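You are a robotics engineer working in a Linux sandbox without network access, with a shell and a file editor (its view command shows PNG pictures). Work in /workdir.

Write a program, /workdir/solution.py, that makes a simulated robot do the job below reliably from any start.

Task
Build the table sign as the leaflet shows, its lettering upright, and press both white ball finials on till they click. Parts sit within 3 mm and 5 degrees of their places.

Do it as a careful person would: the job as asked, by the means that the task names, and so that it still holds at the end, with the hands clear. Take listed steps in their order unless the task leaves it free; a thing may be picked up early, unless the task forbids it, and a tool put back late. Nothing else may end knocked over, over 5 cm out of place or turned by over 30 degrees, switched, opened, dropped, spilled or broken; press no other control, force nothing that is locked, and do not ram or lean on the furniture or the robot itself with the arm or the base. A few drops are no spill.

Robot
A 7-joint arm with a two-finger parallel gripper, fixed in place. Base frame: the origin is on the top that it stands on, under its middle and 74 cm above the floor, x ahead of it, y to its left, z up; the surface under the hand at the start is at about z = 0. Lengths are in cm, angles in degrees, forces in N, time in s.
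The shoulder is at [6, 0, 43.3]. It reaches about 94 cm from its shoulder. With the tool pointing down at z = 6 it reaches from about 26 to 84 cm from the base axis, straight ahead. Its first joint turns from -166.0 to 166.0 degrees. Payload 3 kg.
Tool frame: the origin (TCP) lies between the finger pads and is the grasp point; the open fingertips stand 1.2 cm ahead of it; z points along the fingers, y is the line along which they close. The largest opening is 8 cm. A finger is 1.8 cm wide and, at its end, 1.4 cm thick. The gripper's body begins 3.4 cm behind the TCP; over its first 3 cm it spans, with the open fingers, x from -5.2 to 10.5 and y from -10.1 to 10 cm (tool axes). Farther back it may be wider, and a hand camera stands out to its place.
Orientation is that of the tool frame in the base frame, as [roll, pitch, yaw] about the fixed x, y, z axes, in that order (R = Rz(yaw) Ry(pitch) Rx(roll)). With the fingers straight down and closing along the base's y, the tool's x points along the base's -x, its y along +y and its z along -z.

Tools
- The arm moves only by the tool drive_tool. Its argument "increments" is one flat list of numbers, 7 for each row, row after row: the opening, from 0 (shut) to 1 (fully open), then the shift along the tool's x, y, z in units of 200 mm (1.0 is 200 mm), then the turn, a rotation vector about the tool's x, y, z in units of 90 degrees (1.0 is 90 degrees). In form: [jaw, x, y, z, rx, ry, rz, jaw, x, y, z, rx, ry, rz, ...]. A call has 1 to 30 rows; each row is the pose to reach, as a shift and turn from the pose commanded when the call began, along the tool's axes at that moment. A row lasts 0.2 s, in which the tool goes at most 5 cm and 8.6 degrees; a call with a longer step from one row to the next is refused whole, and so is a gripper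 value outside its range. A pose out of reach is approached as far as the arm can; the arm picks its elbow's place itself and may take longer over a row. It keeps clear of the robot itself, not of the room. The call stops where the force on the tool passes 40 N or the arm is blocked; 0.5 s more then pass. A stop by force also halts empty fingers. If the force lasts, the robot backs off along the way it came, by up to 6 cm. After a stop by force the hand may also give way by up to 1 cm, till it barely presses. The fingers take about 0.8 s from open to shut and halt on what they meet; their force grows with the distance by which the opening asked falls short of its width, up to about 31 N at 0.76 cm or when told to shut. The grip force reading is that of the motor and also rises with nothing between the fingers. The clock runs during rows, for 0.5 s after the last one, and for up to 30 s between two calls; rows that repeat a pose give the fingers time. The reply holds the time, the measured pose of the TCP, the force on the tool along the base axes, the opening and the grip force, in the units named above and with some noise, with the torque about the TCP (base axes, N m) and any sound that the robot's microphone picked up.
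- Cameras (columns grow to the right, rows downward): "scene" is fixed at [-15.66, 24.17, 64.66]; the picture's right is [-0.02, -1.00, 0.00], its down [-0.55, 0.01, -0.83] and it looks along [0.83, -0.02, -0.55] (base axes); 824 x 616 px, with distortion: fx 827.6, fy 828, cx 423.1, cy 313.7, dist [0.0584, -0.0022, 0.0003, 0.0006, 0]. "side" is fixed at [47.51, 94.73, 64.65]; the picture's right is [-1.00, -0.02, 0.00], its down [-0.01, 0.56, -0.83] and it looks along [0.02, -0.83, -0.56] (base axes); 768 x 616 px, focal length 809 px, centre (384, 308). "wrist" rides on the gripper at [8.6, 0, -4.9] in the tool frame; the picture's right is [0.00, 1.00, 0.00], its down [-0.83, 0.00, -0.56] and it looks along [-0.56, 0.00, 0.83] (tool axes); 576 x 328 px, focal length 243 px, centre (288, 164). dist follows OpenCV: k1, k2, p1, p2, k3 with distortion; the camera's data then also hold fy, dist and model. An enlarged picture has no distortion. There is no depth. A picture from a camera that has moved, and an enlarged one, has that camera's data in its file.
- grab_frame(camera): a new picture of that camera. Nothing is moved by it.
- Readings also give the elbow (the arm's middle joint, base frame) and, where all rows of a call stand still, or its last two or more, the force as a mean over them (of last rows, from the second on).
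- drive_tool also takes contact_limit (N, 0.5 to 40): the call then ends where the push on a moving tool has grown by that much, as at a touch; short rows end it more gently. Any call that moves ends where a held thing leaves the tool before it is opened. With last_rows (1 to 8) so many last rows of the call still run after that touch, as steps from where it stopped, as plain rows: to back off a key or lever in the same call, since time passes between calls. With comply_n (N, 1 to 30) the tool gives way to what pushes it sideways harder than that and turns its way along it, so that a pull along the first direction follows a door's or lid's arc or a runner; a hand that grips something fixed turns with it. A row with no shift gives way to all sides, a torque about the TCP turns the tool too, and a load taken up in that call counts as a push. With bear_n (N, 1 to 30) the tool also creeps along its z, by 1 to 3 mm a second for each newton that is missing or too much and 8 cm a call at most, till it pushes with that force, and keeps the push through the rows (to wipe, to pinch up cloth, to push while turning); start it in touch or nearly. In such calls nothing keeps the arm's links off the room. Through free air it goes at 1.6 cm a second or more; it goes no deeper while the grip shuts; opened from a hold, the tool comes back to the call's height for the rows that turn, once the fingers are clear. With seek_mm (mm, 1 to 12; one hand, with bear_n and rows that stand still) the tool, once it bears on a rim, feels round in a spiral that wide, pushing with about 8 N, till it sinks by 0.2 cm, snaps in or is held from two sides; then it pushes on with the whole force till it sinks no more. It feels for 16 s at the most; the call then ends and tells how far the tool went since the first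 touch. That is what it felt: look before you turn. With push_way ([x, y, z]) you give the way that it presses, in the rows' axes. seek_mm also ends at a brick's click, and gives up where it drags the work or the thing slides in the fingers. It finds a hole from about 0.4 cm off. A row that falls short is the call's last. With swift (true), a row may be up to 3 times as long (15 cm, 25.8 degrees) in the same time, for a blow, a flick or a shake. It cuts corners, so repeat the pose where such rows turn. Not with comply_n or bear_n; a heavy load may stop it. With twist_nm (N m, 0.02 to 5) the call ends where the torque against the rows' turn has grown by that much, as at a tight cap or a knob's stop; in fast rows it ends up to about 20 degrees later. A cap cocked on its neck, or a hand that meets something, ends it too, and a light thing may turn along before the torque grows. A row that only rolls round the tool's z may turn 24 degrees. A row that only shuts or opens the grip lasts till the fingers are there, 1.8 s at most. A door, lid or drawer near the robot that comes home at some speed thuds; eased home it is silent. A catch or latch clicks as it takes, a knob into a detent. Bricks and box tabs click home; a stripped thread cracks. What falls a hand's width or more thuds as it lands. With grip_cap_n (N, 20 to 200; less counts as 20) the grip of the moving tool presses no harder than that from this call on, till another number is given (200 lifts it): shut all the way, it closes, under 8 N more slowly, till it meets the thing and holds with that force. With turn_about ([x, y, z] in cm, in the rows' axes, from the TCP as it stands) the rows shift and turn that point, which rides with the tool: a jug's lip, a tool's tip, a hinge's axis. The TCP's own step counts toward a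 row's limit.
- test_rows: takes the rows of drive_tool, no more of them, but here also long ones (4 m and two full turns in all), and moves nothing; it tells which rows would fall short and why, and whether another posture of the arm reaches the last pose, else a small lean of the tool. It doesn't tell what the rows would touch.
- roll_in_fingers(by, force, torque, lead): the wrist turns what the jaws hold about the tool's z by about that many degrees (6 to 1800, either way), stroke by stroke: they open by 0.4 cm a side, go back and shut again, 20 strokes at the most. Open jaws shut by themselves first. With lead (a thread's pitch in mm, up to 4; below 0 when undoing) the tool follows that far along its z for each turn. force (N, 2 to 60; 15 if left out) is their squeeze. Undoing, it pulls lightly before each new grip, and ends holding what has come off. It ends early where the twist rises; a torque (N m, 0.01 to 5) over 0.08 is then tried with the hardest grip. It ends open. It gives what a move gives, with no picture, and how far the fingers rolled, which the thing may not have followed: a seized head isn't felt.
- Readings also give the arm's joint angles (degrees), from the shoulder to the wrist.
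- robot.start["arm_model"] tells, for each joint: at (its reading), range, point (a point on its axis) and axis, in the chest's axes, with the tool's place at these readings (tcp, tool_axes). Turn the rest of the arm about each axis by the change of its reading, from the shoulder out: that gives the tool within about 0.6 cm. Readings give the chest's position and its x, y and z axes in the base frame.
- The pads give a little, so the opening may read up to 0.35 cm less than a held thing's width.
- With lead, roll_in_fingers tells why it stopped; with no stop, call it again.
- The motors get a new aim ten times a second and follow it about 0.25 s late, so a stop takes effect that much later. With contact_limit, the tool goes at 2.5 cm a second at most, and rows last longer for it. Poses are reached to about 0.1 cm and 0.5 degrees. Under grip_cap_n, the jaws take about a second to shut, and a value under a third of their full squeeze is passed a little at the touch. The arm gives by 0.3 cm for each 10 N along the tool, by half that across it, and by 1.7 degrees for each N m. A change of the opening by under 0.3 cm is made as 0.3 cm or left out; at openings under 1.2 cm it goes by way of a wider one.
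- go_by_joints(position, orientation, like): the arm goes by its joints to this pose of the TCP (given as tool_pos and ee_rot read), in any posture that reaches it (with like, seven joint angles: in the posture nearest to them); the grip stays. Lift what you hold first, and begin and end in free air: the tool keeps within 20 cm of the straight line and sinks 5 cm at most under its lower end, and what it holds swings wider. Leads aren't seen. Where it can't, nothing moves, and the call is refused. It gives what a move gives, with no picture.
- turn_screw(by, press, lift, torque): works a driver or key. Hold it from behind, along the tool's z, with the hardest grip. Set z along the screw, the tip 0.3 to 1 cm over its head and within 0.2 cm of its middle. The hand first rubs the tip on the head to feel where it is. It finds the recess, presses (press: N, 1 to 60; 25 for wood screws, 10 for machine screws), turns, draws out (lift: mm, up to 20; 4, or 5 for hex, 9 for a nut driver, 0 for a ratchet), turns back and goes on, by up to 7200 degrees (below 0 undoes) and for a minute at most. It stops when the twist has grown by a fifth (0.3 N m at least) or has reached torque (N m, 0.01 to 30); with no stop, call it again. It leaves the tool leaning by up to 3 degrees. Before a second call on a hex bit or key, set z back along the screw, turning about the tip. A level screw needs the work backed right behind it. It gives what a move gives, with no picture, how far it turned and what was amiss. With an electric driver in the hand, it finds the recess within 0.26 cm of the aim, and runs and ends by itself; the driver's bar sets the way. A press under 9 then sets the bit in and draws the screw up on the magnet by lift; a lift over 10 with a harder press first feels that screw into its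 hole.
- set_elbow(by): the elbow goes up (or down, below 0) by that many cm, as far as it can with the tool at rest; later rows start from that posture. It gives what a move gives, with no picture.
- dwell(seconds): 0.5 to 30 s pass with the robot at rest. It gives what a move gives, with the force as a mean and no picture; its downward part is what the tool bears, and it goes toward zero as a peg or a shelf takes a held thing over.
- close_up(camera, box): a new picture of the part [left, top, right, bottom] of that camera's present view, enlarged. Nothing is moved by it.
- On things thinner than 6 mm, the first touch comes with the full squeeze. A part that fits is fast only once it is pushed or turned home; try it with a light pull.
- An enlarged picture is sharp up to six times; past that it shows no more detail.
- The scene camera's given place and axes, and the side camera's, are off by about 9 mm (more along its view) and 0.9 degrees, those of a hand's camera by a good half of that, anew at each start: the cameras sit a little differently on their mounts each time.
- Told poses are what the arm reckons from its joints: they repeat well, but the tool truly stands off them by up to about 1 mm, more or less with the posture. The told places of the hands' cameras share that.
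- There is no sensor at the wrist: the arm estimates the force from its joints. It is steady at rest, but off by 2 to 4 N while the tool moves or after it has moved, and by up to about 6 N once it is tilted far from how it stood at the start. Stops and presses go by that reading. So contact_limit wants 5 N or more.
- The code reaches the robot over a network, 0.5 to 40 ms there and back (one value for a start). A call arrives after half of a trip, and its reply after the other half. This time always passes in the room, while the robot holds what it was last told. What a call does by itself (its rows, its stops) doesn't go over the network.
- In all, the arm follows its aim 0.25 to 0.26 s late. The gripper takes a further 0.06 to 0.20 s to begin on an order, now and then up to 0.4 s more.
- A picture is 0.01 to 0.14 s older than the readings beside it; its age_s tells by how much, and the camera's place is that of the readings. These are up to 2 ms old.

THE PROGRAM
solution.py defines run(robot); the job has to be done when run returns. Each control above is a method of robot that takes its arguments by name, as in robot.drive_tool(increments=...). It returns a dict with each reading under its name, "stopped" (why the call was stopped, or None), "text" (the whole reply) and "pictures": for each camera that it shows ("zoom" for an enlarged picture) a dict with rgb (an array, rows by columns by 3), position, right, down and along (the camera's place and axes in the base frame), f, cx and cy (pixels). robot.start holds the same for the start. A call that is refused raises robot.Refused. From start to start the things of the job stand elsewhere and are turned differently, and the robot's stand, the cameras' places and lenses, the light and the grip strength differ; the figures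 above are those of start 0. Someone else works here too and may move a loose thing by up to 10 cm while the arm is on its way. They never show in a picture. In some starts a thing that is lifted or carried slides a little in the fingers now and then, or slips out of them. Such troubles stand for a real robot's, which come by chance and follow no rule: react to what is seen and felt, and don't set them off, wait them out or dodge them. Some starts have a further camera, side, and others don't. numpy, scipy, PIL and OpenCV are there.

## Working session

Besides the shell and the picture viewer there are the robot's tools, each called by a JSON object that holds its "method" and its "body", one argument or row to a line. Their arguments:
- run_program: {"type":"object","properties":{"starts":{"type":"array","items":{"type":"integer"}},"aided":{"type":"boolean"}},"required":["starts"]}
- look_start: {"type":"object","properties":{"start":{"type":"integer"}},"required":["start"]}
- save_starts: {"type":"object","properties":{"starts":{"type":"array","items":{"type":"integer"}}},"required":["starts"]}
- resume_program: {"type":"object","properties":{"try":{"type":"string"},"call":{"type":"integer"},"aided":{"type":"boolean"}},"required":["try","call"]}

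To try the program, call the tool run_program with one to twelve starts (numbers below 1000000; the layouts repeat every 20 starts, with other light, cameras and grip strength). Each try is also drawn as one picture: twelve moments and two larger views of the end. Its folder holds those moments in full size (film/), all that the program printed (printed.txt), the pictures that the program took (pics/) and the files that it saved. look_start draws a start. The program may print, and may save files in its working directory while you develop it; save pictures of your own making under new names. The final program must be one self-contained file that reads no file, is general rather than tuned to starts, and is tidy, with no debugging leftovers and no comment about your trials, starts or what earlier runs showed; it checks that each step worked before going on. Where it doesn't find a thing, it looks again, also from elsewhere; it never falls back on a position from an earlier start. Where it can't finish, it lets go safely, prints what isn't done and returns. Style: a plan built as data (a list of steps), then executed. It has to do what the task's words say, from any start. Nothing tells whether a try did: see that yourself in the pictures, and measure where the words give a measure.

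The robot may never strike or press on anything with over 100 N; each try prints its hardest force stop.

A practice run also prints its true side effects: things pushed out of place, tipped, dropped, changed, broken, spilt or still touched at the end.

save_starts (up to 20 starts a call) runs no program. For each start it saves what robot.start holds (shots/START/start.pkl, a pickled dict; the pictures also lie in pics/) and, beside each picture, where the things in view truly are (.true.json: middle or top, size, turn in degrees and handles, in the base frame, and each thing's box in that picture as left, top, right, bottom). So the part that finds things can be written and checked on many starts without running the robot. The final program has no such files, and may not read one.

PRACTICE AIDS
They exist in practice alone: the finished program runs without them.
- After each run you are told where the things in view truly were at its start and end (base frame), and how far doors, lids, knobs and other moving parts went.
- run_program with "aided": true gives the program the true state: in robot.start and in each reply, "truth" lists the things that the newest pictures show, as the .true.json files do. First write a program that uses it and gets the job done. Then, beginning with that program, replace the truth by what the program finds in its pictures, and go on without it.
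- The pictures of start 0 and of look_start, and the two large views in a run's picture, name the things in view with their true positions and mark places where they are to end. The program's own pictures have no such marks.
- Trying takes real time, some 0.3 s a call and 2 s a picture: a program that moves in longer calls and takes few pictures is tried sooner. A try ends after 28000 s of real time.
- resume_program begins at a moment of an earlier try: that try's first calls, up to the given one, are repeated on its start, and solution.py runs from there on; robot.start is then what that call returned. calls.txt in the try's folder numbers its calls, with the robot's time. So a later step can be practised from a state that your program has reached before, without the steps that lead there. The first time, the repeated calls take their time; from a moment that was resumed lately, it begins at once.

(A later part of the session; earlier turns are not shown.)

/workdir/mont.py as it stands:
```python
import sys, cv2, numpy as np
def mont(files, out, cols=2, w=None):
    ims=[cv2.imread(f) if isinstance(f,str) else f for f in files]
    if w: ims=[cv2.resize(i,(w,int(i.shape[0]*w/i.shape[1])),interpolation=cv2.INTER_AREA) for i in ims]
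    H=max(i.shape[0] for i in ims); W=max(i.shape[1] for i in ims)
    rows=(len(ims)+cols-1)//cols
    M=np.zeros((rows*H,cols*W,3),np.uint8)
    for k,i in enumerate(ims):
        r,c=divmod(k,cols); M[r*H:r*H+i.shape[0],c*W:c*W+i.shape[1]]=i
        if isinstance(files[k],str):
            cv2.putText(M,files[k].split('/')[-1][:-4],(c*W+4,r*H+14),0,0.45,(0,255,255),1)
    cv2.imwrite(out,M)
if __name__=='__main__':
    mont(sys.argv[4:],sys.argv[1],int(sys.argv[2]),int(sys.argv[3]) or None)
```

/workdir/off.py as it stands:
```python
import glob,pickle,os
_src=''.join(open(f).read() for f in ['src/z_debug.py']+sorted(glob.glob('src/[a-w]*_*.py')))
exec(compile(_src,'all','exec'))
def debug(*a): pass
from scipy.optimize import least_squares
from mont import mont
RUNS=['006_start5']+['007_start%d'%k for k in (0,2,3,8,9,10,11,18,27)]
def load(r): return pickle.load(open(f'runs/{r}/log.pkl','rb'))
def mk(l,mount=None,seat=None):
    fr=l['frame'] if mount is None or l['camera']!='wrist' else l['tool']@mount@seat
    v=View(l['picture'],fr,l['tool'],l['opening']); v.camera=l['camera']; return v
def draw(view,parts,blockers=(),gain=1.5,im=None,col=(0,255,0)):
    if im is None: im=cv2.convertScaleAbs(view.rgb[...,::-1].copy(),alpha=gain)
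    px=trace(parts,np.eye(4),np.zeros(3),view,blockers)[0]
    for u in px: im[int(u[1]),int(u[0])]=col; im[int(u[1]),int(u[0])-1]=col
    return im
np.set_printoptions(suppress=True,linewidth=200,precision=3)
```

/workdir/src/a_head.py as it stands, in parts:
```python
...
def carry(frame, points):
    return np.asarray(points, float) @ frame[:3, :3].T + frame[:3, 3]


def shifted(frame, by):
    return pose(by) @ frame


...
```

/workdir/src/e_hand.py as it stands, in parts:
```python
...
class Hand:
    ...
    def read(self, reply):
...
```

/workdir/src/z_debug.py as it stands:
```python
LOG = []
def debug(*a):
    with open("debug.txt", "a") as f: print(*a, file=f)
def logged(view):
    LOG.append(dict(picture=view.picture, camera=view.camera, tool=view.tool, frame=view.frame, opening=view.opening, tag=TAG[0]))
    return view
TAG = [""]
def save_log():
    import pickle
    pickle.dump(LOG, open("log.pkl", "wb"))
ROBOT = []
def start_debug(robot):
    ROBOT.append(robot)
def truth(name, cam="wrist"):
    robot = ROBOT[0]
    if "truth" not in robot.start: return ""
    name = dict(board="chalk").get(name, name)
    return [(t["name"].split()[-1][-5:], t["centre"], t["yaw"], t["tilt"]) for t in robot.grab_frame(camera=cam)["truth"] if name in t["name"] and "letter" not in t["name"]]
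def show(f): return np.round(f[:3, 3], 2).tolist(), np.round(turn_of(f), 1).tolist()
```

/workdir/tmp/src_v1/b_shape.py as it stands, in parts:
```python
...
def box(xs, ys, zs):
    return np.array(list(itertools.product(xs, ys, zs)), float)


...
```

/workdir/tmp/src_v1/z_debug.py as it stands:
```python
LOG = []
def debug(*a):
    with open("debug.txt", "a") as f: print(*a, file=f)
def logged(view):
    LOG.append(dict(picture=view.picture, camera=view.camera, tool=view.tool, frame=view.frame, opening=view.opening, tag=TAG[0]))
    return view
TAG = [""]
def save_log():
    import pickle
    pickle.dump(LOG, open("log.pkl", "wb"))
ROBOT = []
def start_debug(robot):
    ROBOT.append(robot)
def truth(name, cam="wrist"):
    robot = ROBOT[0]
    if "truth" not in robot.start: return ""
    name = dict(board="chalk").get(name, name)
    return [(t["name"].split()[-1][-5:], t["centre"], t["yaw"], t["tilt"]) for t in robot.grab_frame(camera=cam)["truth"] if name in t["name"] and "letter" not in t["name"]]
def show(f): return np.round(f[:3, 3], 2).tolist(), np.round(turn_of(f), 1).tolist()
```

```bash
        seen = self.measure(sign, self.pictures(sign[0]), spread)
        debug("TRUTH", truth("foot"))  # DEBUG
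        return seen

    def bring(self, part):
        """Carries the held part to high above a free place, and returns that."""
        for _ in range(3):
            places, costs = self.place_costs(part.name, [inverse(part.frame)])
            if costs.min() > FEASIBLE:
                raise Trouble(f"the hand has no room to mount the {part.name}")
            host, seat = places[costs.argmin()]
            place = host.frame @ seat
            self.travel(raised(place, 20 - lowest(place, part.shape.corners)) @ inverse(part.frame))
            self.see_held(part)
            if self.see_sign(on_table(0.5, 1.5)):
                return host, seat
            self.find_sign()
        raise Trouble("the foot is not where it was seen")

    def line_up(self, part, host, seat):
        """Takes the held part to just short of its host, and measures both from there."""
        hand = self.hand
        free = hand.feel(raised(host.frame @ seat, KINDS[part.name].entry + 1.3) @ inverse(part.frame))
        if not free:
            hand.go(raised(hand.aim, 1.5))
        hand.rest()
        self.see_held(part)
        if not self.see_sign(on_table(0.2, 0.5)):
            raise Trouble("the foot is not where it was seen")
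        if host.mounted and not self.measure([host], self.pictures(host, POST_HEAD, slack=0.4), on_table(0.15, 0.5)):
            raise Trouble("the peg is not seen")

    def lower(self, part, place, height, step, limit):
        """Lowers the held part without turning it, steering its leading point to the height above its place."""
        hand, tip = self.hand, KINDS[part.name].tip
        hand.aim = hand.tool
        way = carry(raised(place, height), tip) - carry(part.at(hand.tool), tip)
        free = hand.feel(shifted(hand.aim, way), step, limit)
        self.check_grip()
        debug("lower to", height, "free", free, "left", np.round(carry(part.at(hand.tool), tip) - carry(place, tip), 2), np.round(turn_of(inverse(place) @ part.at(hand.tool)), 1))  # DEBUG
        return free

    def insert(self, part, place):
        """Lowers the held part by feel and pushes it home. Tells whether it went in; if not, it is lifted off."""
        hand, kind = self.hand, KINDS[part.name]
        hand.go(raised(place, kind.entry + 1.0) @ inverse(part.frame))
        hand.rest()
        for height in (kind.entry + 0.6, kind.entry + 0.25, *np.arange(kind.entry - 0.5, 0.6, -1.5), -0.8):
            if not self.lower(part, place, height, 0.15 if abs(height - kind.entry) < 1 else 0.3, 8):
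                break
        left = (part.at(hand.tool) - place)[2, 3]
        if left < 0.7:
            self.lower(part, place, left - 1.5, 0.1, kind.push)
        else:
            hand.go(raised(hand.aim, 0.5))
        return left < 0.7

    def mount(self, part):
        kind = KINDS[part.name]
        host, seat = self.bring(part)
        for aside in ((0, 0), (0, 0), (0.07, 0), (-0.07, 0), (0, 0.07), (0, -0.07)):
            self.line_up(part, host, seat)
            if self.insert(part, host.frame @ seat @ flat(*aside)):
                break
        else:
            raise Trouble(f"the {part.name} does not go in")
        part.frame, part.held = host.frame @ seat, False
        self.let_go(kind.opening)
        seen = self.measure([part], self.pictures(part), (0.2, 0.2, 0.05, 0.01, 0.01, 0.5))
        debug("TRUTH", truth(part.name))  # DEBUG
        part.mounted = seen and self.in_place(part)
        if not part.mounted:
            self.lose(part)
            raise Trouble(f"the {part.name} is not seen in its place")

    def add(self, name, count):
        """Mounts parts of a kind till there are so many on the sign, standing up first any that has fallen."""
        for _ in range(10):
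            loose = [part for part in self.named(name) if not part.mounted]
            if len(self.named(name)) - len(loose) >= count:
                return
            fallen = [part for part in loose if has_fallen(part)]
            if fallen:
                self.set_aside(fallen[0])
            else:
                self.take(*self.best_grip(loose))
                self.mount(self.load())
        raise Trouble(f"the {name} does not stay upright")

    def click_home(self, count):
        """Unless so many finials have clicked, presses on those on the pegs with the shut fingertips."""
        hand = self.hand
        for ball in [part for part in self.named("finial") if part.mounted]:
            if hand.clicks >= count:
                return
            top = carry(ball.frame, UP * BALL_TOP)
            tools = [upright_tool(top, yaw, tilt) @ pose(-1.2 * UP) for yaw in range(0, 360, 30) for tilt in (-10, 0, 10)]
            costs = self.space.costs([[raised(tool, HOVER), tool] for tool in tools], 0, ball)
            tool = tools[np.argmin(costs + [180 - lean_of(tool) for tool in tools])]
            hand.set_opening(0)
            self.travel(raised(tool, HOVER))
            hand.feel(raised(tool, -1.5), 0.2, KINDS["finial"].push)
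            self.let_go(KINDS["finial"].opening)
        if hand.clicks < count:
            raise Trouble("no click was heard")

    def inspect(self):
        """Looks at the whole sign from three sides."""
        sign = self.sign()
        points = np.vstack([carry(part.frame, part.shape.corners) for part in sign])
        views = self.around(points.mean(0), lambda: self.eyes.close(points, 1))
        if not all(self.compare([part], views, (0.15, 0.15, 0.15, 1, 1, 1)).quality > 0.5 for part in sign):
            raise Trouble("not all parts are seen in their places")


# ---------------------------------------------------------------- the plan

Step = namedtuple("Step", "goal action arguments", defaults=[()])

PLAN = [
    Step("find the foot, the posts and the board", Builder.survey),
    Step("find the finials", Builder.find_finials),
    Step("keep the finials within reach", Builder.make_room),
    Step("stand the first post in the foot", Builder.add, ("post", 1)),
    Step("stand the second post in the foot", Builder.add, ("post", 2)),
    Step("slide the board down the grooves", Builder.add, ("board", 1)),
    Step("put the first finial on", Builder.add, ("finial", 1)),
    Step("have the first finial click home", Builder.click_home, (1,)),
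    Step("put the second finial on", Builder.add, ("finial", 2)),
    Step("have the second finial click home", Builder.click_home, (2,)),
    Step("check the finished sign", Builder.inspect),
]
ATTEMPTS = 6


def carry_out(builder, step, failures):
    """Tries a step, and after a setback again. Tells whether it worked."""
    for attempt in range(ATTEMPTS):
        try:
            if attempt:
                builder.recover()
            step.action(builder, *step.arguments)
            builder.space.variety = 0.0
            return True
        except failures as trouble:
            print(f"Setback while trying to {step.goal}: {trouble}.")
            debug("TROUBLE", trouble, truth("", "scene"), truth("", "wrist"))  # DEBUG
    return False


def run(robot):
    start_debug(robot)  # DEBUG
    builder, undone = Builder(robot), list(PLAN)
    while undone and carry_out(builder, undone[0], (Trouble, robot.Refused)):
        undone.pop(0)
        debug("=====", undone[0].goal if undone else "end", truth("", "scene"))  # DEBUG
    builder.withdraw()
    print("Not done: " + "; ".join(step.goal for step in undone) + "." if undone else "The sign is built.")
    save_log()  # DEBUG
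E
./build.sh && python3 -c "import solution" && cat ev.py chk.py dbg.sh
```

```text
import sys,glob,re,ast,numpy as np
for d in sorted(glob.glob(f'runs/{sys.argv[1]}_start*')):
    print('##',d[5:])
    last=None
    for l in open(d+'/debug.txt'):
        if l.startswith('=====') and '[(' in l:
            T=ast.literal_eval(l[l.index('[('):]); step=l[6:l.index('[(')]
            if last:
                for t in T:
                    same=[u for u in last if u[0]==t[0]]
                    if same and t[1][2]<3 and min(np.linalg.norm(np.subtract(t[1],u[1])) for u in same)>0.25 and len(same)>=sum(u[0]==t[0] for u in T): print('  moved before',step,t,same)
            last=T
        m=re.match(r"fit \['(\w+)'\] held q ([\d.]+) \[(.*?)\] \[(.*?)\]",l)
        if m:
            dd=np.array(m[3].split(),float); t=np.array(m[4].split(),float)
            if abs(dd).max()>0.25 or abs(t).max()>1.5 or float(m[2])<0.68: print('  ',l.strip()[:110])
        if l.startswith(('LOST','TROUBLE','NOT SEEN')): print('  ',l.strip()[:int(sys.argv[2]) if len(sys.argv)>2 else 90])
        if 'left the tool' in l or 'thud' in l or 'out of reach' in l or 'passe' in l: print('  ',l.strip()[:200])
import sys,glob,ast,numpy as np
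for d in sorted(glob.glob(f'runs/{sys.argv[1]}_start*')):
    ls=[l for l in open(d+'/debug.txt') if l.startswith('=====') and '[(' in l]
    l=ls[-1]; T=ast.literal_eval(l[l.index('[('):])
    f=[t for t in T if t[0]=='foot'][0]; P=[t for t in T if t[0]=='post']
    a=np.radians(f[2]); R=np.array([[np.cos(a),np.sin(a)],[-np.sin(a),np.cos(a)]])
    out=[]
    for t in T:
        if t[0] in('post','board','inial'):
            p=R@(np.subtract(t[1],f[1])[:2]); x=dict(post=6.65,board=0,inial=7.15)[t[0]]*np.sign(p[0]); z=dict(post=8.7,board=9.2,inial=16.1)[t[0]]
            out.append('%s%+d(%.2f %.2f %.1f t%d)'%(t[0][0],np.sign(x),p[0]-x,p[1],t[1][2]-z,t[3]))
    print(d[5:],l[6:14],*out)
#!/bin/bash
grep -v '^   t.*\] $' runs/$1/debug.txt | grep -v '^route' | sed "s/the force on the tool changed by as much as was asked; the commanded pose now lies on the row's line, as far along as the tool got/contact/" | cut -c1-${2:-220}
```

{"method": "run_program", "body": {
  "starts": [6,19,14,0,15,10],
  "aided": true
}}

```text
start 6: the program ran to its end; ended at 968 s after 519 calls; force stops 0; side effects: none; picture: runs/015_start6/film.png
truly, at the start (base frame, cm): terrazzo sign foot middle [22.5, 41.1, 1.6], turned 11.0 degrees; grooved post middle [20.3, 57.5, 8.0], turned 0.0 degrees; grooved post middle [26.7, 57.5, 8.0], turned 0.0 degrees; treats chalkboard middle [32.5, 22.0, 7.2], turned -90.0 degrees; white ball finial middle [16.8, 29.8, 1.1], turned 44.0 degrees; white ball finial middle [28.7, 31.2, 1.1], turned -136.0 degrees; pink letter block middle [25.3, -1.0, 1.5], turned -90.0 degrees
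truly, at the end (base frame, cm): terrazzo sign foot middle [22.5, 41.1, 1.6], turned 11.0 degrees; grooved post middle [16.0, 39.8, 8.7], turned -168.0 degrees; grooved post middle [29.0, 42.5, 8.7], turned 12.0 degrees; treats chalkboard middle [22.4, 41.1, 9.2], turned -169.0 degrees; white ball finial middle [-0.4, 37.2, 1.2], turned 17.0 degrees; white ball finial middle [28.7, 31.2, 1.1], turned -136.0 degrees; pink letter block middle [25.3, -1.0, 1.5], turned -90.0 degrees; yellow letter block middle [18.5, -0.5, 1.5], turned 0.0 degrees
Setback while trying to put the first finial on: the finial is not seen in the fingers.
Setback while trying to put the first finial on: the hand has no room to move the finial.
Setback while trying to put the first finial on: the hand has no room to move the finial.
Setback while trying to put the first finial on: the hand has no room to move the finial.
Setback while trying to put the first finial on: the hand has no room to move the finial.
Setback while trying to put the first finial on: the hand has no room to move the finial.
Not done: put the first finial on; have the first finial click home; put the second finial on; have the second finial click home; check the finished sign.

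start 19: the program ran to its end; ended at 87 s after 55 calls; force stops 0; side effects: none; picture: runs/015_start19/film.png
truly, at the start (base frame, cm): terrazzo sign foot middle [9.6, 42.2, 1.6], turned -58.0 degrees; grooved post middle [15.3, 67.5, 8.0], turned 0.0 degrees; grooved post middle [21.7, 67.5, 8.0], turned 0.0 degrees; treats chalkboard middle [27.5, 32.0, 7.2], turned -90.0 degrees; white ball finial middle [32.4, 57.4, 1.1], turned -10.0 degrees; white ball finial middle [24.0, 36.3, 1.1], turned -76.0 degrees
truly, at the end (base frame, cm): terrazzo sign foot middle [9.6, 42.2, 1.6], turned -58.0 degrees; grooved post middle [15.3, 67.5, 8.0], turned 0.0 degrees; grooved post middle [21.7, 67.5, 8.0], turned 0.0 degrees; treats chalkboard middle [27.5, 32.0, 7.2], turned -90.0 degrees; white ball finial middle [32.4, 57.4, 1.1], turned -10.0 degrees; white ball finial middle [24.0, 36.3, 1.1], turned -76.0 degrees
Setback while trying to keep the finials within reach: the hand has no room to move the finial.
Setback while trying to keep the finials within reach: the hand has no room to move the finial.
Setback while trying to keep the finials within reach: the hand has no room to move the finial.
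Setback while trying to keep the finials within reach: the hand has no room to move the finial.
Setback while trying to keep the finials within reach: the hand has no room to move the finial.
Setback while trying to keep the finials within reach: the hand has no room to move the finial.
Not done: keep the finials within reach; stand the first post in the foot; stand the second post in the foot; slide the board down the grooves; put the first finial on; have the first finial click home; put the second finial on; have the second finial click home; check the finished sign.

start 14: the program ran to its end; ended at 120 s after 82 calls; force stops 0; side effects: none; picture: runs/015_start14/film.png
truly, at the start (base frame, cm): terrazzo sign foot middle [13.2, 44.3, 1.6], turned -160.0 degrees; grooved post middle [15.3, 77.5, 8.0], turned 0.0 degrees; grooved post middle [21.7, 77.5, 8.0], turned 0.0 degrees; treats chalkboard middle [27.5, 42.0, 7.2], turned -90.0 degrees; white ball finial middle [10.3, 80.2, 1.1], turned -124.0 degrees; white ball finial middle [1.4, 54.8, 1.1], turned 15.0 degrees
truly, at the end (base frame, cm): terrazzo sign foot middle [13.2, 44.3, 1.6], turned -160.0 degrees; grooved post middle [15.3, 77.5, 8.0], turned 0.0 degrees; grooved post middle [21.7, 77.5, 8.0], turned 0.0 degrees; treats chalkboard middle [27.5, 42.0, 7.2], turned -90.0 degrees; white ball finial middle [10.3, 80.2, 1.1], turned -124.0 degrees; white ball finial middle [1.4, 54.8, 1.1], turned 15.0 degrees
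Setback while trying to keep the finials within reach: the hand has no room to move the finial.
Setback while trying to keep the finials within reach: the hand has no room to move the finial.
Setback while trying to keep the finials within reach: the hand has no room to move the finial.
Setback while trying to keep the finials within reach: the hand has no room to move the finial.
Setback while trying to keep the finials within reach: the hand has no room to move the finial.
Setback while trying to keep the finials within reach: the hand has no room to move the finial.
Not done: keep the finials within reach; stand the first post in the foot; stand the second post in the foot; slide the board down the grooves; put the first finial on; have the first finial click home; put the second finial on; have the second finial click home; check the finished sign.

start 0: the program ran to its end; ended at 368 s after 295 calls; force stops 0; side effects: none; picture: runs/015_start0/film.png
truly, at the start (base frame, cm): terrazzo sign foot middle [52.2, 25.7, 1.6], turned 105.0 degrees; grooved post middle [69.2, 40.4, 8.0], turned -45.0 degrees; grooved post middle [73.7, 35.9, 8.0], turned -45.0 degrees; treats chalkboard middle [52.7, 6.7, 7.2], turned -135.0 degrees; white ball finial middle [39.9, 17.5, 1.1], turned 147.0 degrees; white ball finial middle [67.5, 28.8, 1.1], turned 121.0 degrees; leaflet middle [77.7, 8.7, 13.3], turned -132.0 degrees; pink letter block middle [31.3, -4.5, 1.5], turned -135.0 degrees; red letter block middle [27.4, -9.0, 1.5], turned 45.0 degrees; yellow letter block middle [26.9, 0.7, 1.5], turned -45.0 degrees; leaflet middle [37.7, -39.2, 13.3], turned -135.0 degrees; purple letter block middle [22.8, -4.1, 1.5], turned -135.0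 degrees
truly, at the end (base frame, cm): terrazzo sign foot middle [52.2, 25.7, 1.6], turned 105.0 degrees; grooved post middle [50.6, 32.2, 8.7], turned 105.0 degrees; grooved post middle [53.9, 19.3, 8.7], turned -76.0 degrees; treats chalkboard middle [52.2, 25.7, 9.2], turned -76.0 degrees; white ball finial middle [54.0, 18.8, 16.1], turned -111.0 degrees; white ball finial middle [50.4, 32.7, 16.1], turned 167.0 degrees; leaflet middle [77.7, 8.7, 13.3], turned -132.0 degrees
The sign is built.

start 15: the program ran to its end; ended at 459 s after 324 calls; force stops 0; side effects: none; picture: runs/015_start15/film.png
truly, at the start (base frame, cm): terrazzo sign foot middle [14.0, 46.7, 1.6], turned 175.0 degrees; grooved post middle [15.3, 62.5, 8.0], turned 0.0 degrees; grooved post middle [21.7, 62.5, 8.0], turned 0.0 degrees; treats chalkboard middle [27.5, 27.0, 7.2], turned -90.0 degrees; white ball finial middle [29.1, 47.8, 1.1], turned 19.0 degrees; white ball finial middle [-0.6, 45.0, 1.1], turned -21.0 degrees
truly, at the end (base frame, cm): terrazzo sign foot middle [14.0, 46.7, 1.6], turned 175.0 degrees; grooved post middle [7.4, 47.2, 8.7], turned 176.0 degrees; grooved post middle [20.6, 46.2, 8.7], turned -5.0 degrees; treats chalkboard middle [14.1, 46.7, 9.2], turned 175.0 degrees; white ball finial middle [29.1, 47.8, 1.1], turned 19.0 degrees; white ball finial middle [2.3, 41.8, 1.2], turned 86.0 degrees
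Setback while trying to slide the board down the grooves: the board is not in the fingers.
Setback while trying to put the first finial on: the finial is not in the fingers.
Setback while trying to put the first finial on: the fingers met something on the way to the finial.
Setback while trying to put the first finial on: the fingers met something on the way to the finial.
Setback while trying to put the first finial on: the fingers met something on the way to the finial.
Setback while trying to put the first finial on: the fingers met something on the way to the finial.
Setback while trying to put the first finial on: the fingers met something on the way to the finial.
Not done: put the first finial on; have the first finial click home; put the second finial on; have the second finial click home; check the finished sign.

start 10: the program ran to its end; ended at 406 s after 310 calls; force stops 0; side effects: none; picture: runs/015_start10/film.png
truly, at the start (base frame, cm): terrazzo sign foot middle [10.1, 40.0, 1.6], turned 2.0 degrees; grooved post middle [15.3, 62.5, 8.0], turned 0.0 degrees; grooved post middle [21.7, 62.5, 8.0], turned 0.0 degrees; treats chalkboard middle [27.5, 27.0, 7.2], turned -90.0 degrees; white ball finial middle [39.4, 32.0, 1.1], turned 172.0 degrees; white ball finial middle [12.3, 58.2, 1.1], turned 10.0 degrees; leaflet middle [44.2, 58.9, 13.3], turned -90.0 degrees
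truly, at the end (base frame, cm): terrazzo sign foot middle [10.1, 40.0, 1.6], turned 2.0 degrees; grooved post middle [3.5, 39.8, 8.7], turned -177.0 degrees; grooved post middle [16.8, 40.2, 8.7], turned 3.0 degrees; treats chalkboard middle [10.1, 40.0, 9.2], turned -179.0 degrees; white ball finial middle [3.0, 39.8, 16.1], turned -90.0 degrees; white ball finial middle [17.3, 40.3, 16.1], turned -44.0 degrees
The sign is built.
```

```bash
cd /workdir && ./dbg.sh 015_start6 260 | awk '/===== put the first finial/{f=1} f' | grep -v "^fit \['finial'\]  q" | head -60; echo; ./dbg.sh 015_start6 200 | grep "room for\|set aside\|free spot"; for s in 19 14; do ./dbg.sh 015_start$s 200 | grep "room for\|set aside\|free spot\|leaflet" | head -12; done
```

```text
===== put the first finial on [('foot', [22.5, 41.1, 1.6], 11.0, 0), ('post', [16.0, 39.8, 8.7], -168.0, 0), ('post', [29.0, 42.5, 8.7], 12.0, 0), ('board', [22.4, 41.1, 9.2], -169.0, 0), ('inial', [-0.4, 37.3, 1.1], 58.0, 0), ('inial', [28.7, 31.2, 1.1], -136
free spot [-1. 37.  0.] 12.243501615148855 1.0
set aside 11 pick slant 15 put slant 50 lean 56 -> 0
fit ['finial'] held q 0.34 [ 0.16 -0.01  0.11] [ 0. -0. -0.] -> ([-0.26, 38.15, 5.37], [48.8, 39.3, -89.7]) n38 L74
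fit ['finial'] held q 0.36 [ 0.6  -0.01 -0.1 ] [ 0.   0.1 -0. ] -> ([-0.3, 37.69, 5.54], [48.8, 39.1, -89.7]) n39 L75
fit ['finial'] held q 0.34 [ 0.36 -0.05  0.08] [0.  0.2 0. ] -> ([-0.22, 37.95, 5.39], [48.8, 39.1, -89.7]) n39 L76
TRUTH [('inial', [-0.2, 37.3, 6.1], 59.0, 0), ('inial', [28.7, 31.2, 1.1], -136.0, 0)]
TROUBLE the finial is not seen in the fingers [('foot', [22.5, 41.1, 1.6], 11.0, 0), ('post', [16.0, 39.8, 8.7], -168.0, 0), ('post', [29.0, 42.5, 8.7], 12.0, 0), ('board', [22.4, 41.1, 9.2], -169.0, 0), ('inial', [-0.2, 37.3, 6.1], 59.0, 0), ('inial', [28.7, 
spot finial ([-0.25, 37.51, 0.0], [0.0, 0.0, 0.0]) 0.78
EXAMINED finial q 0.63 [-0.19 37.56  1.13] lean 71 [('inial', [-0.2, 37.3, 1.1], 59.0, 0), ('inial', [28.7, 31.2, 1.1], -136.0, 0)]
free spot [-1. 37.  0.] 12.243501615148855 1.0
set aside 13 pick slant 21 put slant 50 lean 71 -> 0
fit ['finial'] held q 0.67 [ 0.35 -0.01 -0.12] [-0.   0.2 -0. ] -> ([-0.69, 37.03, 5.82], [-23.7, 68.0, 38.2]) n32 L83
fit ['finial'] held q 0.70 [ 0.45 -0.02 -0.16] [ 0.   0.3 -0. ] -> ([-0.61, 37.11, 5.83], [-23.7, 67.9, 38.2]) n34 L84
fit ['finial'] held q 0.63 [ 0.05 -0.   -0.03] [ 0.   0.1 -0. ] -> ([-0.57, 37.15, 5.83], [-23.6, 67.9, 38.2]) n36 L85
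TRUTH [('inial', [-0.2, 37.4, 6.1], 58.0, 1), ('inial', [28.7, 31.2, 1.1], -136.0, 0)]
spot finial ([-0.5, 37.51, 0.0], [0.0, 0.0, 0.0]) 0.77
EXAMINED finial q 0.53 [-0.51 37.36  1.26] lean 100 [('inial', [-0.4, 37.2, 1.2], 17.0, 101), ('inial', [28.7, 31.2, 1.1], -136.0, 0)]
spot finial ([-0.5, 37.26, 0.0], [0.0, 0.0, 0.0]) 0.79
spot finial ([56.25, -9.49, 0.0], [0.0, 0.0, 0.0]) 0.67
spot finial ([55.25, -12.49, 0.0], [0.0, 0.0, 0.0]) 0.65
EXAMINED finial q 0.53 [-0.54 37.32  1.28] lean 101 [('inial', [-0.4, 37.2, 1.2], 17.0, 101), ('inial', [28.7, 31.2, 1.1], -136.0, 0)]
spot finial ([-0.75, 37.51, 0.0], [0.0, 0.0, 0.0]) 0.79
EXAMINED finial q 0.52 [-0.5  37.31  1.31] lean 101 [('inial', [-0.4, 37.2, 1.2], 17.0, 101), ('inial', [28.7, 31.2, 1.1], -136.0, 0)]
spot finial ([-0.75, 37.76, 0.0], [0.0, 0.0, 0.0]) 0.78
spot finial ([-0.5, 37.51, 0.0], [0.0, 0.0, 0.0]) 0.79
EXAMINED finial q 0.55 [-0.49 37.36  1.26] lean 100 [('inial', [-0.4, 37.2, 1.2], 17.0, 101), ('inial', [28.7, 31.2, 1.1], -136.0, 0)]
spot finial ([-1.0, 37.26, 0.0], [0.0, 0.0, 0.0]) 0.79
EXAMINED finial q 0.55 [-0.53 37.34  1.25] lean 100 [('inial', [-0.4, 37.2, 1.2], 17.0, 101), ('inial', [28.7, 31.2, 1.1], -136.0, 0)]
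spot finial ([-0.5, 37.01, 0.0], [0.0, 0.0, 0.0]) 0.77
spot finial ([18.25, 0.26, 0.0], [0.0, 0.0, 0.0]) 0.71
EXAMINED finial q 0.54 [-0.57 37.36  1.24] lean 101 [('inial', [-0.4, 37.2, 1.2], 17.0, 101), ('inial', [28.7, 31.2, 1.1], -136.0, 0)]
spot finial ([18.5, -7.24, 0.0], [0.0, 0.0, 0.0]) 0.8
spot finial ([18.25, -0.49, 0.0], [0.0, 0.0, 0.0]) 0.76
spot finial ([25.0, -0.99, 0.0], [0.0, 0.0, 0.0]) 0.75
EXAMINED finial q 0.00 [18.8  -6.84  1.19] lean 0 [('inial', [-0.4, 37.2, 1.2], 17.0, 101), ('inial', [28.7, 31.2, 1.1], -136.0, 0)]
EXAMINED finial q 0.67 [19.32 -0.87  1.06] lean 123 [('inial', [-0.4, 37.2, 1.2], 17.0, 101), ('inial', [28.7, 31.2, 1.1], -136.0, 0)]
free spot [-1. 37.  0.] 12.243501615148855 1.0
TROUBLE the hand has no room to move the finial [('foot', [22.5, 41.1, 1.6], 11.0, 0), ('post', [16.0, 39.8, 8.7], -168.0, 0), ('post', [29.0, 42.5, 8.7], 12.0, 0), ('board', [22.4, 41.1, 9.2], -169.0, 0), ('inial', [-0.4, 37.2, 1.2], 17.0, 101), ('inial', [28
free spot [-1. 37.  0.] 12.243501615148855 1.0
TROUBLE the hand has no room to move the finial [('foot', [22.5, 41.1, 1.6], 11.0, 0), ('post', [16.0, 39.8, 8.7], -168.0, 0), ('post', [29.0, 42.5, 8.7], 12.0, 0), ('board', [22.4, 41.1, 9.2], -169.0, 0), ('inial', [-0.4, 37.2, 1.2], 17.0, 101), ('inial', [28
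free spot [-1. 37.  0.] 12.243501615148855 1.0
TROUBLE the hand has no room to move the finial [('foot', [22.5, 41.1, 1.6], 11.0, 0), ('post', [16.0, 39.8, 8.7], -168.0, 0), ('post', [29.0, 42.5, 8.7], 12.0, 0), ('board', [22.4, 41.1, 9.2], -169.0, 0), ('inial', [-0.4, 37.2, 1.2], 17.0, 101), ('inial', [28
free spot [-1. 37.  0.] 12.243501615148855 1.0
TROUBLE the hand has no room to move the finial [('foot', [22.5, 41.1, 1.6], 11.0, 0), ('post', [16.0, 39.8, 8.7], -168.0, 0), ('post', [29.0, 42.5, 8.7], 12.0, 0), ('board', [22.4, 41.1, 9.2], -169.0, 0), ('inial', [-0.4, 37.2, 1.2], 17.0, 101), ('inial', [28
free spot [-1. 37.  0.] 12.243501615148855 1.0
TROUBLE the hand has no room to move the finial [('foot', [22.5, 41.1, 1.6], 11.0, 0), ('post', [16.0, 39.8, 8.7], -168.0, 0), ('post', [29.0, 42.5, 8.7], 12.0, 0), ('board', [22.4, 41.1, 9.2], -169.0, 0), ('inial', [-0.4, 37.2, 1.2], 17.0, 101), ('inial', [28

room for ball ([16.73, 30.0, -0.0], [0.0, -0.0, -0.0]) 0 0
free spot [-1. 37.  0.] 12.243501615148855 1.0
set aside 8 pick slant 20 put slant 20 lean 0 -> 0
room for ball ([28.62, 31.37, -0.0], [0.0, -0.0, 0.0]) 18 18
free spot [-1. 37.  0.] 12.243501615148855 1.0
set aside 11 pick slant 15 put slant 50 lean 56 -> 0
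free spot [-1. 37.  0.] 12.243501615148855 1.0
set aside 13 pick slant 21 put slant 50 lean 71 -> 0
free spot [-1. 37.  0.] 12.243501615148855 1.0
free spot [-1. 37.  0.] 12.243501615148855 1.0
free spot [-1. 37.  0.] 12.243501615148855 1.0
free spot [-1. 37.  0.] 12.243501615148855 1.0
free spot [-1. 37.  0.] 12.243501615148855 1.0
fit ['leaflet']  q 0.97 [ 0.27 -0.02  0.  ] [ 0.  -0.   0.1] -> ([49.46, 51.58, 0.0], [0.0, 0.0, -89.9]) n249 L10
fit ['leaflet']  q 0.54 [ 0.27  0.45 -0.  ] [ 0.  -0.  -0.2] -> ([49.46, 47.15, -0.0], [0.0, -0.0, -90.2]) n223 L10
fit ['leaflet']  q 0.45 [ 0.26  0.3  -0.  ] [ 0.  -0.  -0.3] -> ([49.45, 42.1, -0.0], [0.0, 0.0, -90.3]) n235 L10
fit ['leaflet']  q 0.24 [-0.48  1.62  0.  ] [ 0. -0.  0.] -> ([-6.59, 73.52, 0.0], [0.0, 0.0, -90.0]) n353 L10
room for ball ([24.09, 36.21, -0.0], [0.0, -0.0, -0.0]) 0 0
free spot [23. 50.  0.] 10.568353989621729 1.0
room for ball ([24.09, 36.21, -0.0], [0.0, -0.0, -0.0]) 0 0
free spot [23. 50.  0.] 10.568353989621729 1.0
room for ball ([24.09, 36.21, -0.0], [0.0, -0.0, -0.0]) 0 0
free spot [23. 50.  0.] 10.568353989621729 1.0
room for ball ([24.09, 36.21, -0.0], [0.0, -0.0, -0.0]) 0 0
free spot [23. 50.  0.] 10.568353989621729 1.0
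fit ['leaflet']  q 0.98 [ 0.27 -0.45 -0.  ] [ 0.   0.  -1.4] -> ([50.16, 70.73, -0.0], [0.0, 0.0, -85.4]) n239 L10
fit ['leaflet']  q 0.70 [ 0.23  0.03 -0.  ] [ 0.  -0.  -1.3] -> ([49.42, 80.31, -0.0], [0.0, -0.0, -85.3]) n78 L10
fit ['leaflet']  q 0.15 [ 0.96 -0.27 -0.  ] [-0.  -0.  -0.4] -> ([25.65, 44.32, -0.0], [0.0, -0.0, -159.4]) n365 L10
fit ['leaflet']  q 0.21 [0.57 1.85 0.  ] [ 0.   0.  -1.1] -> ([51.16, 68.13, 0.0], [-0.0, 0.0, -88.1]) n129 L10
room for ball ([1.32, 54.78, -0.0], [0.0, -0.0, -0.0]) 103 103
room for ball ([10.17, 80.09, -0.0], [0.0, 0.0, -0.0]) 1 1
free spot [14. 61.  0.] 11.703957054338687 1.0
room for ball ([1.32, 54.78, -0.0], [0.0, -0.0, -0.0]) 103 103
room for ball ([10.17, 80.09, -0.0], [0.0, 0.0, -0.0]) 1 1
free spot [14. 61.  0.] 11.703957054338687 1.0
room for ball ([1.32, 54.78, -0.0], [0.0, -0.0, -0.0]) 103 103
room for ball ([10.17, 80.09, -0.0], [0.0, 0.0, -0.0]) 1 1
```

```bash
cd /workdir && ./dbg.sh 015_start15 260 | awk '/===== slide/{f=1} f' | grep -v "^fit \['finial'\]  q" | head -70
```

```text
===== slide the board down the grooves [('foot', [14.0, 46.7, 1.6], 175.0, 0), ('post', [7.4, 47.2, 8.7], 175.0, 0), ('post', [20.6, 46.1, 8.7], -4.0, 0), ('board', [27.5, 27.0, 7.2], -90.0, 0), ('inial', [29.1, 47.8, 1.1], 19.0, 0), ('inial', [-0.6, 45.0, 1.1
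best grip board 6.3 ([0.0, 0.0, 4.3], [-0.0, -170.0, -0.0])
fit ['board']  q 0.74 [ 0.07 -0.12 -0.  ] [ 0.  -0.  -0.1] -> ([27.5, 27.08, 7.2], [0.0, 0.0, 90.0]) n348 L42
   t 209.7 p [27.45, 26.98, 16.46] F [0.8, 0.7, -1.1] w 0.0 q [45, 7, 6, 160, -19, 22, -22] ['stopped in row 6: the held thing left the tool; the commanded pose is now the measured one']
TROUBLE the board is not in the fingers [('foot', [14.0, 46.7, 1.6], 175.0, 0), ('post', [7.4, 47.2, 8.7], 175.0, 0), ('post', [20.6, 46.1, 8.7], -4.0, 0), ('board', [27.8, 27.2, 7.2], -90.0, 2), ('inial', [29.1, 47.8, 1.1], 19.0, 0), ('inial', [-0.6, 45.0, 1.
fit ['board']  q 0.87 [0.23 0.16 0.03] [-0.1  2.4  0. ] -> ([27.73, 27.24, 7.24], [1.7, 2.0, 90.0]) n1293 L45
EXAMINED board q 0.87 [27.73 27.24  7.24] lean 2 [('board', [27.8, 27.2, 7.2], -90.0, 2)]
best grip board 8.2 ([0.0, 0.0, 4.3], [-0.0, -170.0, -0.0])
fit ['board']  q 0.76 [-0.01 -0.   -0.01] [ 0. -0.  0.] -> ([27.72, 27.24, 7.23], [1.7, 2.0, 90.0]) n348 L46
fit ['board'] held q 0.88 [ 0.05 -0.05 -0.05] [-0.1 -0.8  0.2] -> ([27.71, 27.19, 12.28], [2.4, 1.4, 89.8]) n379 L50
TRUTH [('board', [27.7, 27.2, 12.2], -90.0, 2)]
fit ['board'] held q 0.91 [0.02 0.   0.05] [-0.   0.7  0. ] -> ([13.96, 46.76, 26.41], [0.2, 0.4, -4.7]) n371 L54
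TRUTH [('board', [14.0, 46.7, 26.3], 175.0, 1)]
fit ['foot', 'post', 'post']  q 0.95 [ 0.06  0.04 -0.  ] [-0.  -0.  -0.1] -> ([14.02, 46.75, 0.01], [0.0, 0.0, 175.4]) n297 L55
TRUTH [('foot', [14.0, 46.7, 1.6], 175.0, 0)]
fit ['board'] held q 0.93 [ 0.    0.01 -0.01] [-0.   0.  -0.1] -> ([14.01, 46.67, 21.51], [-0.3, 0.2, -4.5]) n369 L59
TRUTH [('board', [14.1, 46.6, 21.4], 175.0, 1)]
fit ['foot', 'post', 'post']  q 0.96 [-0.03 -0.02 -0.  ] [-0. -0. -0.] -> ([13.98, 46.72, 0.01], [0.0, 0.0, 175.4]) n295 L60
TRUTH [('foot', [14.0, 46.7, 1.6], 175.0, 0)]
lower to 11.6 free True left [ 0.03 -0.   11.66] [-0.  -0.2  0. ]
lower to 11.25 free True left [ 0.000e+00 -1.000e-02  1.121e+01] [-0.  -0.2  0. ]
lower to 10.5 free True left [-1.000e-02  1.000e-02  1.053e+01] [-0.  -0.2  0. ]
lower to 9.0 free True left [-0.07 -0.    9.03] [-0.  -0.2  0. ]
lower to 7.5 free True left [0.03 0.03 7.41] [-0.  -0.2  0. ]
lower to 6.0 free True left [-0.02  0.01  6.02] [-0.  -0.2  0. ]
lower to 4.5 free True left [-0.04  0.02  4.53] [-0.  -0.2  0. ]
lower to 3.0 free True left [-0.01 -0.01  3.01] [-0.  -0.2  0. ]
lower to 1.5 free True left [ 0.03 -0.03  1.5 ] [-0.  -0.2  0. ]
   t 294.4 p [14.08, 46.81, 13.53] F [-0.5, 0.1, 1.6] w 0.32 q [63, 25, 15, 139, 11, 19, 71] ["stopped in row 8: contact"]
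lower to -0.8 free False left [0.05 0.09 0.05] [-0.  -0.2  0. ]
   t 296.0 p [14.08, 46.79, 13.52] F [-0.9, 0.2, 1.5] w 0.32 q [62, 25, 16, 139, 11, 18, 71] ["stopped in row 5: contact"]
lower to -1.454019718336104 free False left [0.04 0.08 0.04] [ 0.1 -0.1  0. ]
fit ['board']  q 0.80 [-0.05  0.08  0.01] [ 0. -0. -0.] -> ([13.93, 46.8, 9.22], [-0.0, 0.0, -4.6]) n231 L61
TRUTH [('board', [14.1, 46.7, 9.2], 175.0, 0)]
===== put the first finial on [('foot', [14.0, 46.7, 1.6], 175.0, 0), ('post', [7.4, 47.2, 8.7], 176.0, 0), ('post', [20.6, 46.2, 8.7], -5.0, 0), ('board', [14.1, 46.7, 9.2], 175.0, 0), ('inial', [29.1, 47.8, 1.1], 19.0, 0), ('inial', [-0.6, 45.0, 1.1], -21.0,
best grip finial 3.9 ([0.0, 0.0, 1.59], [170.8, -45.8, 14.9])
   t 323.3 p [-0.67, 45.01, 5.95] F [0.2, 0.2, -1.2] w 0.0 q [76, 38, 18, 132, -51, 26, -10] ['stopped in row 5: the held thing left the tool; the commanded pose is now the measured one']
TROUBLE the finial is not in the fingers [('foot', [14.0, 46.7, 1.6], 175.0, 0), ('post', [7.4, 47.2, 8.7], 176.0, 0), ('post', [20.6, 46.2, 8.7], -5.0, 0), ('board', [14.1, 46.7, 9.2], 175.0, 0), ('inial', [29.1, 47.8, 1.1], 19.0, 0), ('inial', [2.3, 41.8, 1.
spot finial ([2.23, 42.0, 0.0], [0.0, 0.0, 0.0]) 0.78
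EXAMINED finial q 0.86 [ 2.2  41.85  1.15] lean 146 [('inial', [29.1, 47.8, 1.1], 19.0, 0), ('inial', [2.3, 41.8, 1.2], 86.0, 147)]
free spot [-6. 36.  0.] 12.321595017932136 1.0
set aside 101 pick slant 31 put slant 50 lean 146 -> 80
   t 403.2 p [2.24, 41.83, 2.66] F [-0.3, -1.0, 1.7] w 4.24 q [81, 41, 15, 135, -118, 36, -152] ["stopped in row 8: contact"]
TROUBLE the fingers met something on the way to the finial [('foot', [14.0, 46.7, 1.6], 175.0, 0), ('post', [7.4, 47.2, 8.7], 176.0, 0), ('post', [20.6, 46.2, 8.7], -5.0, 0), ('board', [14.1, 46.7, 9.2], 175.0, 0), ('inial', [29.1, 47.8, 1.1], 19.0, 0), ('inia
free spot [-6. 36.  0.] 12.321595017932136 1.0
set aside 103 pick slant 31 put slant 50 lean 147 -> 80
   t 416.3 p [2.28, 41.85, 2.66] F [-1.2, -1.2, 0.9] w 4.24 q [81, 41, 15, 136, -118, 37, -152] ["stopped in row 8: contact"]
TROUBLE the fingers met something on the way to the finial [('foot', [14.0, 46.7, 1.6], 175.0, 0), ('post', [7.4, 47.2, 8.7], 176.0, 0), ('post', [20.6, 46.2, 8.7], -5.0, 0), ('board', [14.1, 46.7, 9.2], 175.0, 0), ('inial', [29.1, 47.8, 1.1], 19.0, 0), ('inia
free spot [-6. 36.  0.] 12.321595017932136 1.0
set aside 104 pick slant 31 put slant 50 lean 147 -> 80
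   t 429.4 p [2.29, 41.9, 2.67] F [-0.8, -2.0, 1.7] w 4.24 q [81, 41, 15, 135, -117, 37, -153] ["stopped in row 8: contact"]
TROUBLE the fingers met something on the way to the finial [('foot', [14.0, 46.7, 1.6], 175.0, 0), ('post', [7.4, 47.2, 8.7], 176.0, 0), ('post', [20.6, 46.2, 8.7], -5.0, 0), ('board', [14.1, 46.7, 9.2], 175.0, 0), ('inial', [29.1, 47.8, 1.1], 19.0, 0), ('inia
free spot [-6. 36.  0.] 12.321595017932136 1.0
set aside 111 pick slant 31 put slant 50 lean 147 -> 80
   t 441.4 p [2.34, 41.81, 2.67] F [-0.5, -1.6, 1.9] w 4.24 q [81, 41, 15, 136, -117, 37, -152] ["stopped in row 8: contact"]
TROUBLE the fingers met something on the way to the finial [('foot', [14.0, 46.7, 1.6], 175.0, 0), ('post', [7.4, 47.2, 8.7], 176.0, 0), ('post', [20.6, 46.2, 8.7], -5.0, 0), ('board', [14.1, 46.7, 9.2], 175.0, 0), ('inial', [29.1, 47.8, 1.1], 19.0, 0), ('inia
free spot [-6. 36.  0.] 12.321595017932136 1.0
set aside 111 pick slant 31 put slant 50 lean 147 -> 80
   t 454.6 p [2.36, 41.78, 2.66] F [-0.9, -1.1, 1.6] w 4.21 q [80, 41, 15, 136, -118, 37, -152] ["stopped in row 8: contact"]
TROUBLE the fingers met something on the way to the finial [('foot', [14.0, 46.7, 1.6], 175.0, 0), ('post', [7.4, 47.2, 8.7], 176.0, 0), ('post', [20.6, 46.2, 8.7], -5.0, 0), ('board', [14.1, 46.7, 9.2], 175.0, 0), ('inial', [29.1, 47.8, 1.1], 19.0, 0), ('inia
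```

```bash
cd /workdir && ls runs/015_start15/film runs/015_start15/pics | tail -40 | tr '\n' ' '; grep -n -B8 "t 403.2" runs/015_start15/debug.txt | cut -c1-200; grep -n "^.\{0,12\}40[0-9]\.[0-9]" runs/015_start15/calls.txt | cut -c1-160 | head; tail -3 runs/015_start15/calls.txt | cut -c1-200
```

```text
274_zoom.json 274_zoom.png 279_zoom.json 279_zoom.png 285_zoom.json 285_zoom.png 291_zoom.json 291_zoom.png 292_wrist.json 292_wrist.png 299_zoom.json 299_zoom.png 302_scene.json 302_scene.png 303_wrist.json 303_wrist.png 311_zoom.json 311_zoom.png 314_scene.json 314_scene.png 315_wrist.json 315_wrist.png 323_zoom.json 323_zoom.png 326_scene.json 326_scene.png 327_wrist.json 327_wrist.png 335_zoom.json 335_zoom.png 338_scene.json 338_scene.png 339_wrist.json 339_wrist.png 347_zoom.json 347_zoom.png 350_scene.json 350_scene.png 351_wrist.json 351_wrist.png 329-   t 391.4 p [0.59, 51.26, 28.16] F [-1.6, -1.0, 0.3] w 4.24 q [71, 6, 25, 138, -5, 30, -181] 
330-route level 20 lack -0.8 gap 3.3 [[96.0, 29.0, 0.0, 140.0, -110.0, 26.0, -155.0]]
331-   t 395.9 p [2.16, 41.85, 8.45] F [-0.3, -0.5, -0.5] w 4.24 q [80, 30, 15, 141, -111, 32, -158] 
332-   t 396.9 p [2.16, 41.85, 8.48] F [-0.3, -0.5, -0.6] w 4.24 q [80, 30, 15, 141, -111, 32, -158] 
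333-   t 397.7 p [2.19, 41.85, 8.47] F [-0.3, -0.8, -1.0] w 4.24 q [80, 30, 15, 141, -111, 33, -158] 
334-   t 398.7 p [2.19, 41.87, 8.49] F [-0.5, -0.8, -1.0] w 4.24 q [80, 30, 15, 141, -111, 33, -158] 
335-fit ['finial']  q 0.84 [ 0.05 -0.   -0.05] [-0.  -0.3 -0.3] -> ([2.8, 41.52, 2.05], [-143.1, -49.6, 28.5]) n96 L68
336-   t 400.8 p [2.23, 41.78, 6.48] F [-0.3, -0.7, 1.2] w 4.24 q [81, 34, 15, 140, -114, 34, -156] 
337:   t 403.2 p [2.24, 41.83, 2.66] F [-0.3, -1.0, 1.7] w 4.24 q [81, 41, 15, 135, -118, 36, -152] ["stopped in row 8: the force on the tool changed by as much as was asked; the commanded pose now li
271:271 400.8 s drive_tool
272:272 403.2 s drive_tool
273:273 403.3 s grab_frame
274:274 403.4 s grab_frame
275:275 404.3 s drive_tool
276:276 405.4 s dwell
277:277 407.9 s drive_tool
278:278 409.1 s drive_tool
322 454.7 s grab_frame
323 457.9 s drive_tool
324 458.9 s dwell
```

View /workdir/runs/015_start15/film.png

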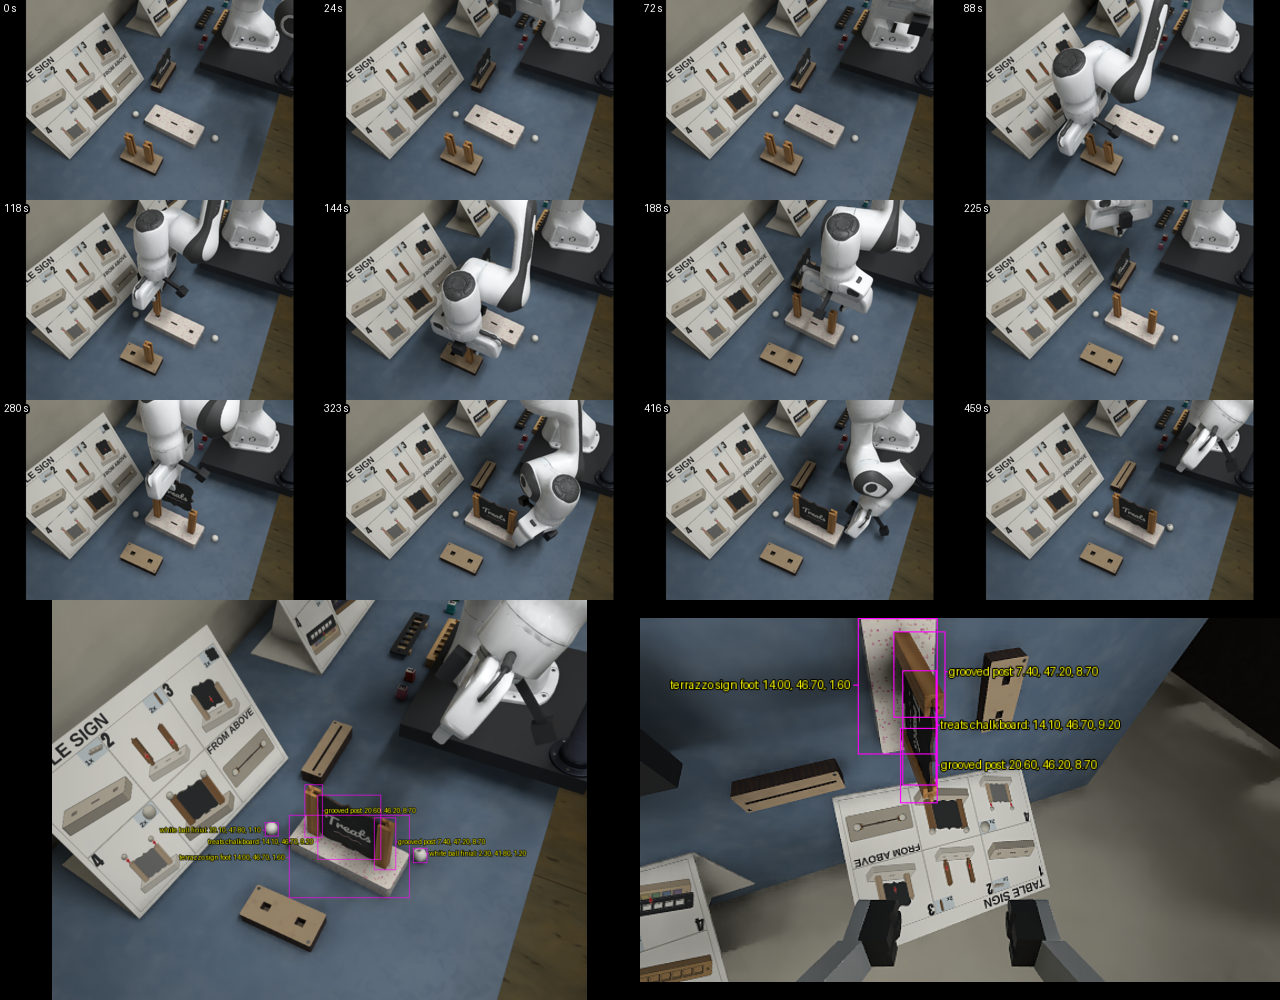

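```bash
cd /workdir && cat > t4.py <<'E'
exec(open('/workdir/off.py').read())
l=load('015_start15')[67]; T=shifted(l['tool'],(0,0,2.66-l['tool'][2,3]))
print('roll',np.degrees(np.arcsin(T[2,1])),'open fingertip z',carry(T,box((-.9,.9),(-3.54,3.54),(1.2,)))[:,2].min())
L=load('015_start6'); idx=[i for i,l in enumerate(L) if l['tag']=='around']; print(idx)
ims=[]
for i in idx[:12]:
    v=mk(L[i]); ims.append(cv2.resize(cv2.convertScaleAbs(v.rgb[...,::-1].copy(),alpha=1.4),(400,228)))
mont(ims,'tmp/m.png',3)
E
python3 t4.py; grep -A14 "put slant 50" runs/015_start6/debug.txt | tail -3 | cut -c1-150; grep -n "contact\|as much as" runs/015_start6/debug.txt | cut -c1-120 | tail -5
```

```text
roll 21.10296484100994 open fingertip z 0.026068234678278568
[18, 19, 20, 25, 26, 27, 78, 79, 80, 87, 88, 89, 94, 95, 96, 99, 100, 101, 106, 107, 108, 111, 112, 113, 117, 118, 119, 124]
   t 506.3 p [-0.19, 37.49, 1.85] F [1.8, -2.2, -0.9] w 2.16 q [81, 41, 15, 140, 36, 14, -166] 
   t 508.0 p [-0.16, 37.43, 6.92] F [-0.6, -0.7, -2.5] w 2.16 q [82, 31, 14, 145, 36, 19, -164] 
   t 509.0 p [-0.15, 37.46, 6.91] F [-0.6, -0.7, -2.1] w 2.16 q [82, 31, 14, 145, 36, 19, -164] 
241:   t 278.5 p [28.96, 42.57, 13.53] F [1.0, -2.7, 1.4] w 1.76 q [57, 25, 4, 139, -5, 16, -126] ["stopped in row 5: th
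293:   t 331.9 p [15.93, 39.79, 13.44] F [0.9, -0.9, 1.0] w 1.76 q [73, 19, 3, 148, 24, 18, 42] ["stopped in row 8: the 
295:   t 333.6 p [15.97, 39.84, 13.44] F [1.3, -3.1, 0.4] w 1.76 q [73, 19, 3, 148, 24, 19, 42] ["stopped in row 6: the 
355:   t 389.1 p [22.57, 41.21, 13.57] F [-0.6, -0.8, 1.0] w 0.3 q [64, 22, 3, 142, 18, 23, 38] ["stopped in row 7: the 
357:   t 390.6 p [22.54, 41.25, 13.57] F [0.0, -2.9, 1.4] w 0.3 q [64, 22, 3, 142, 18, 24, 39] ["stopped in row 5: the f
```

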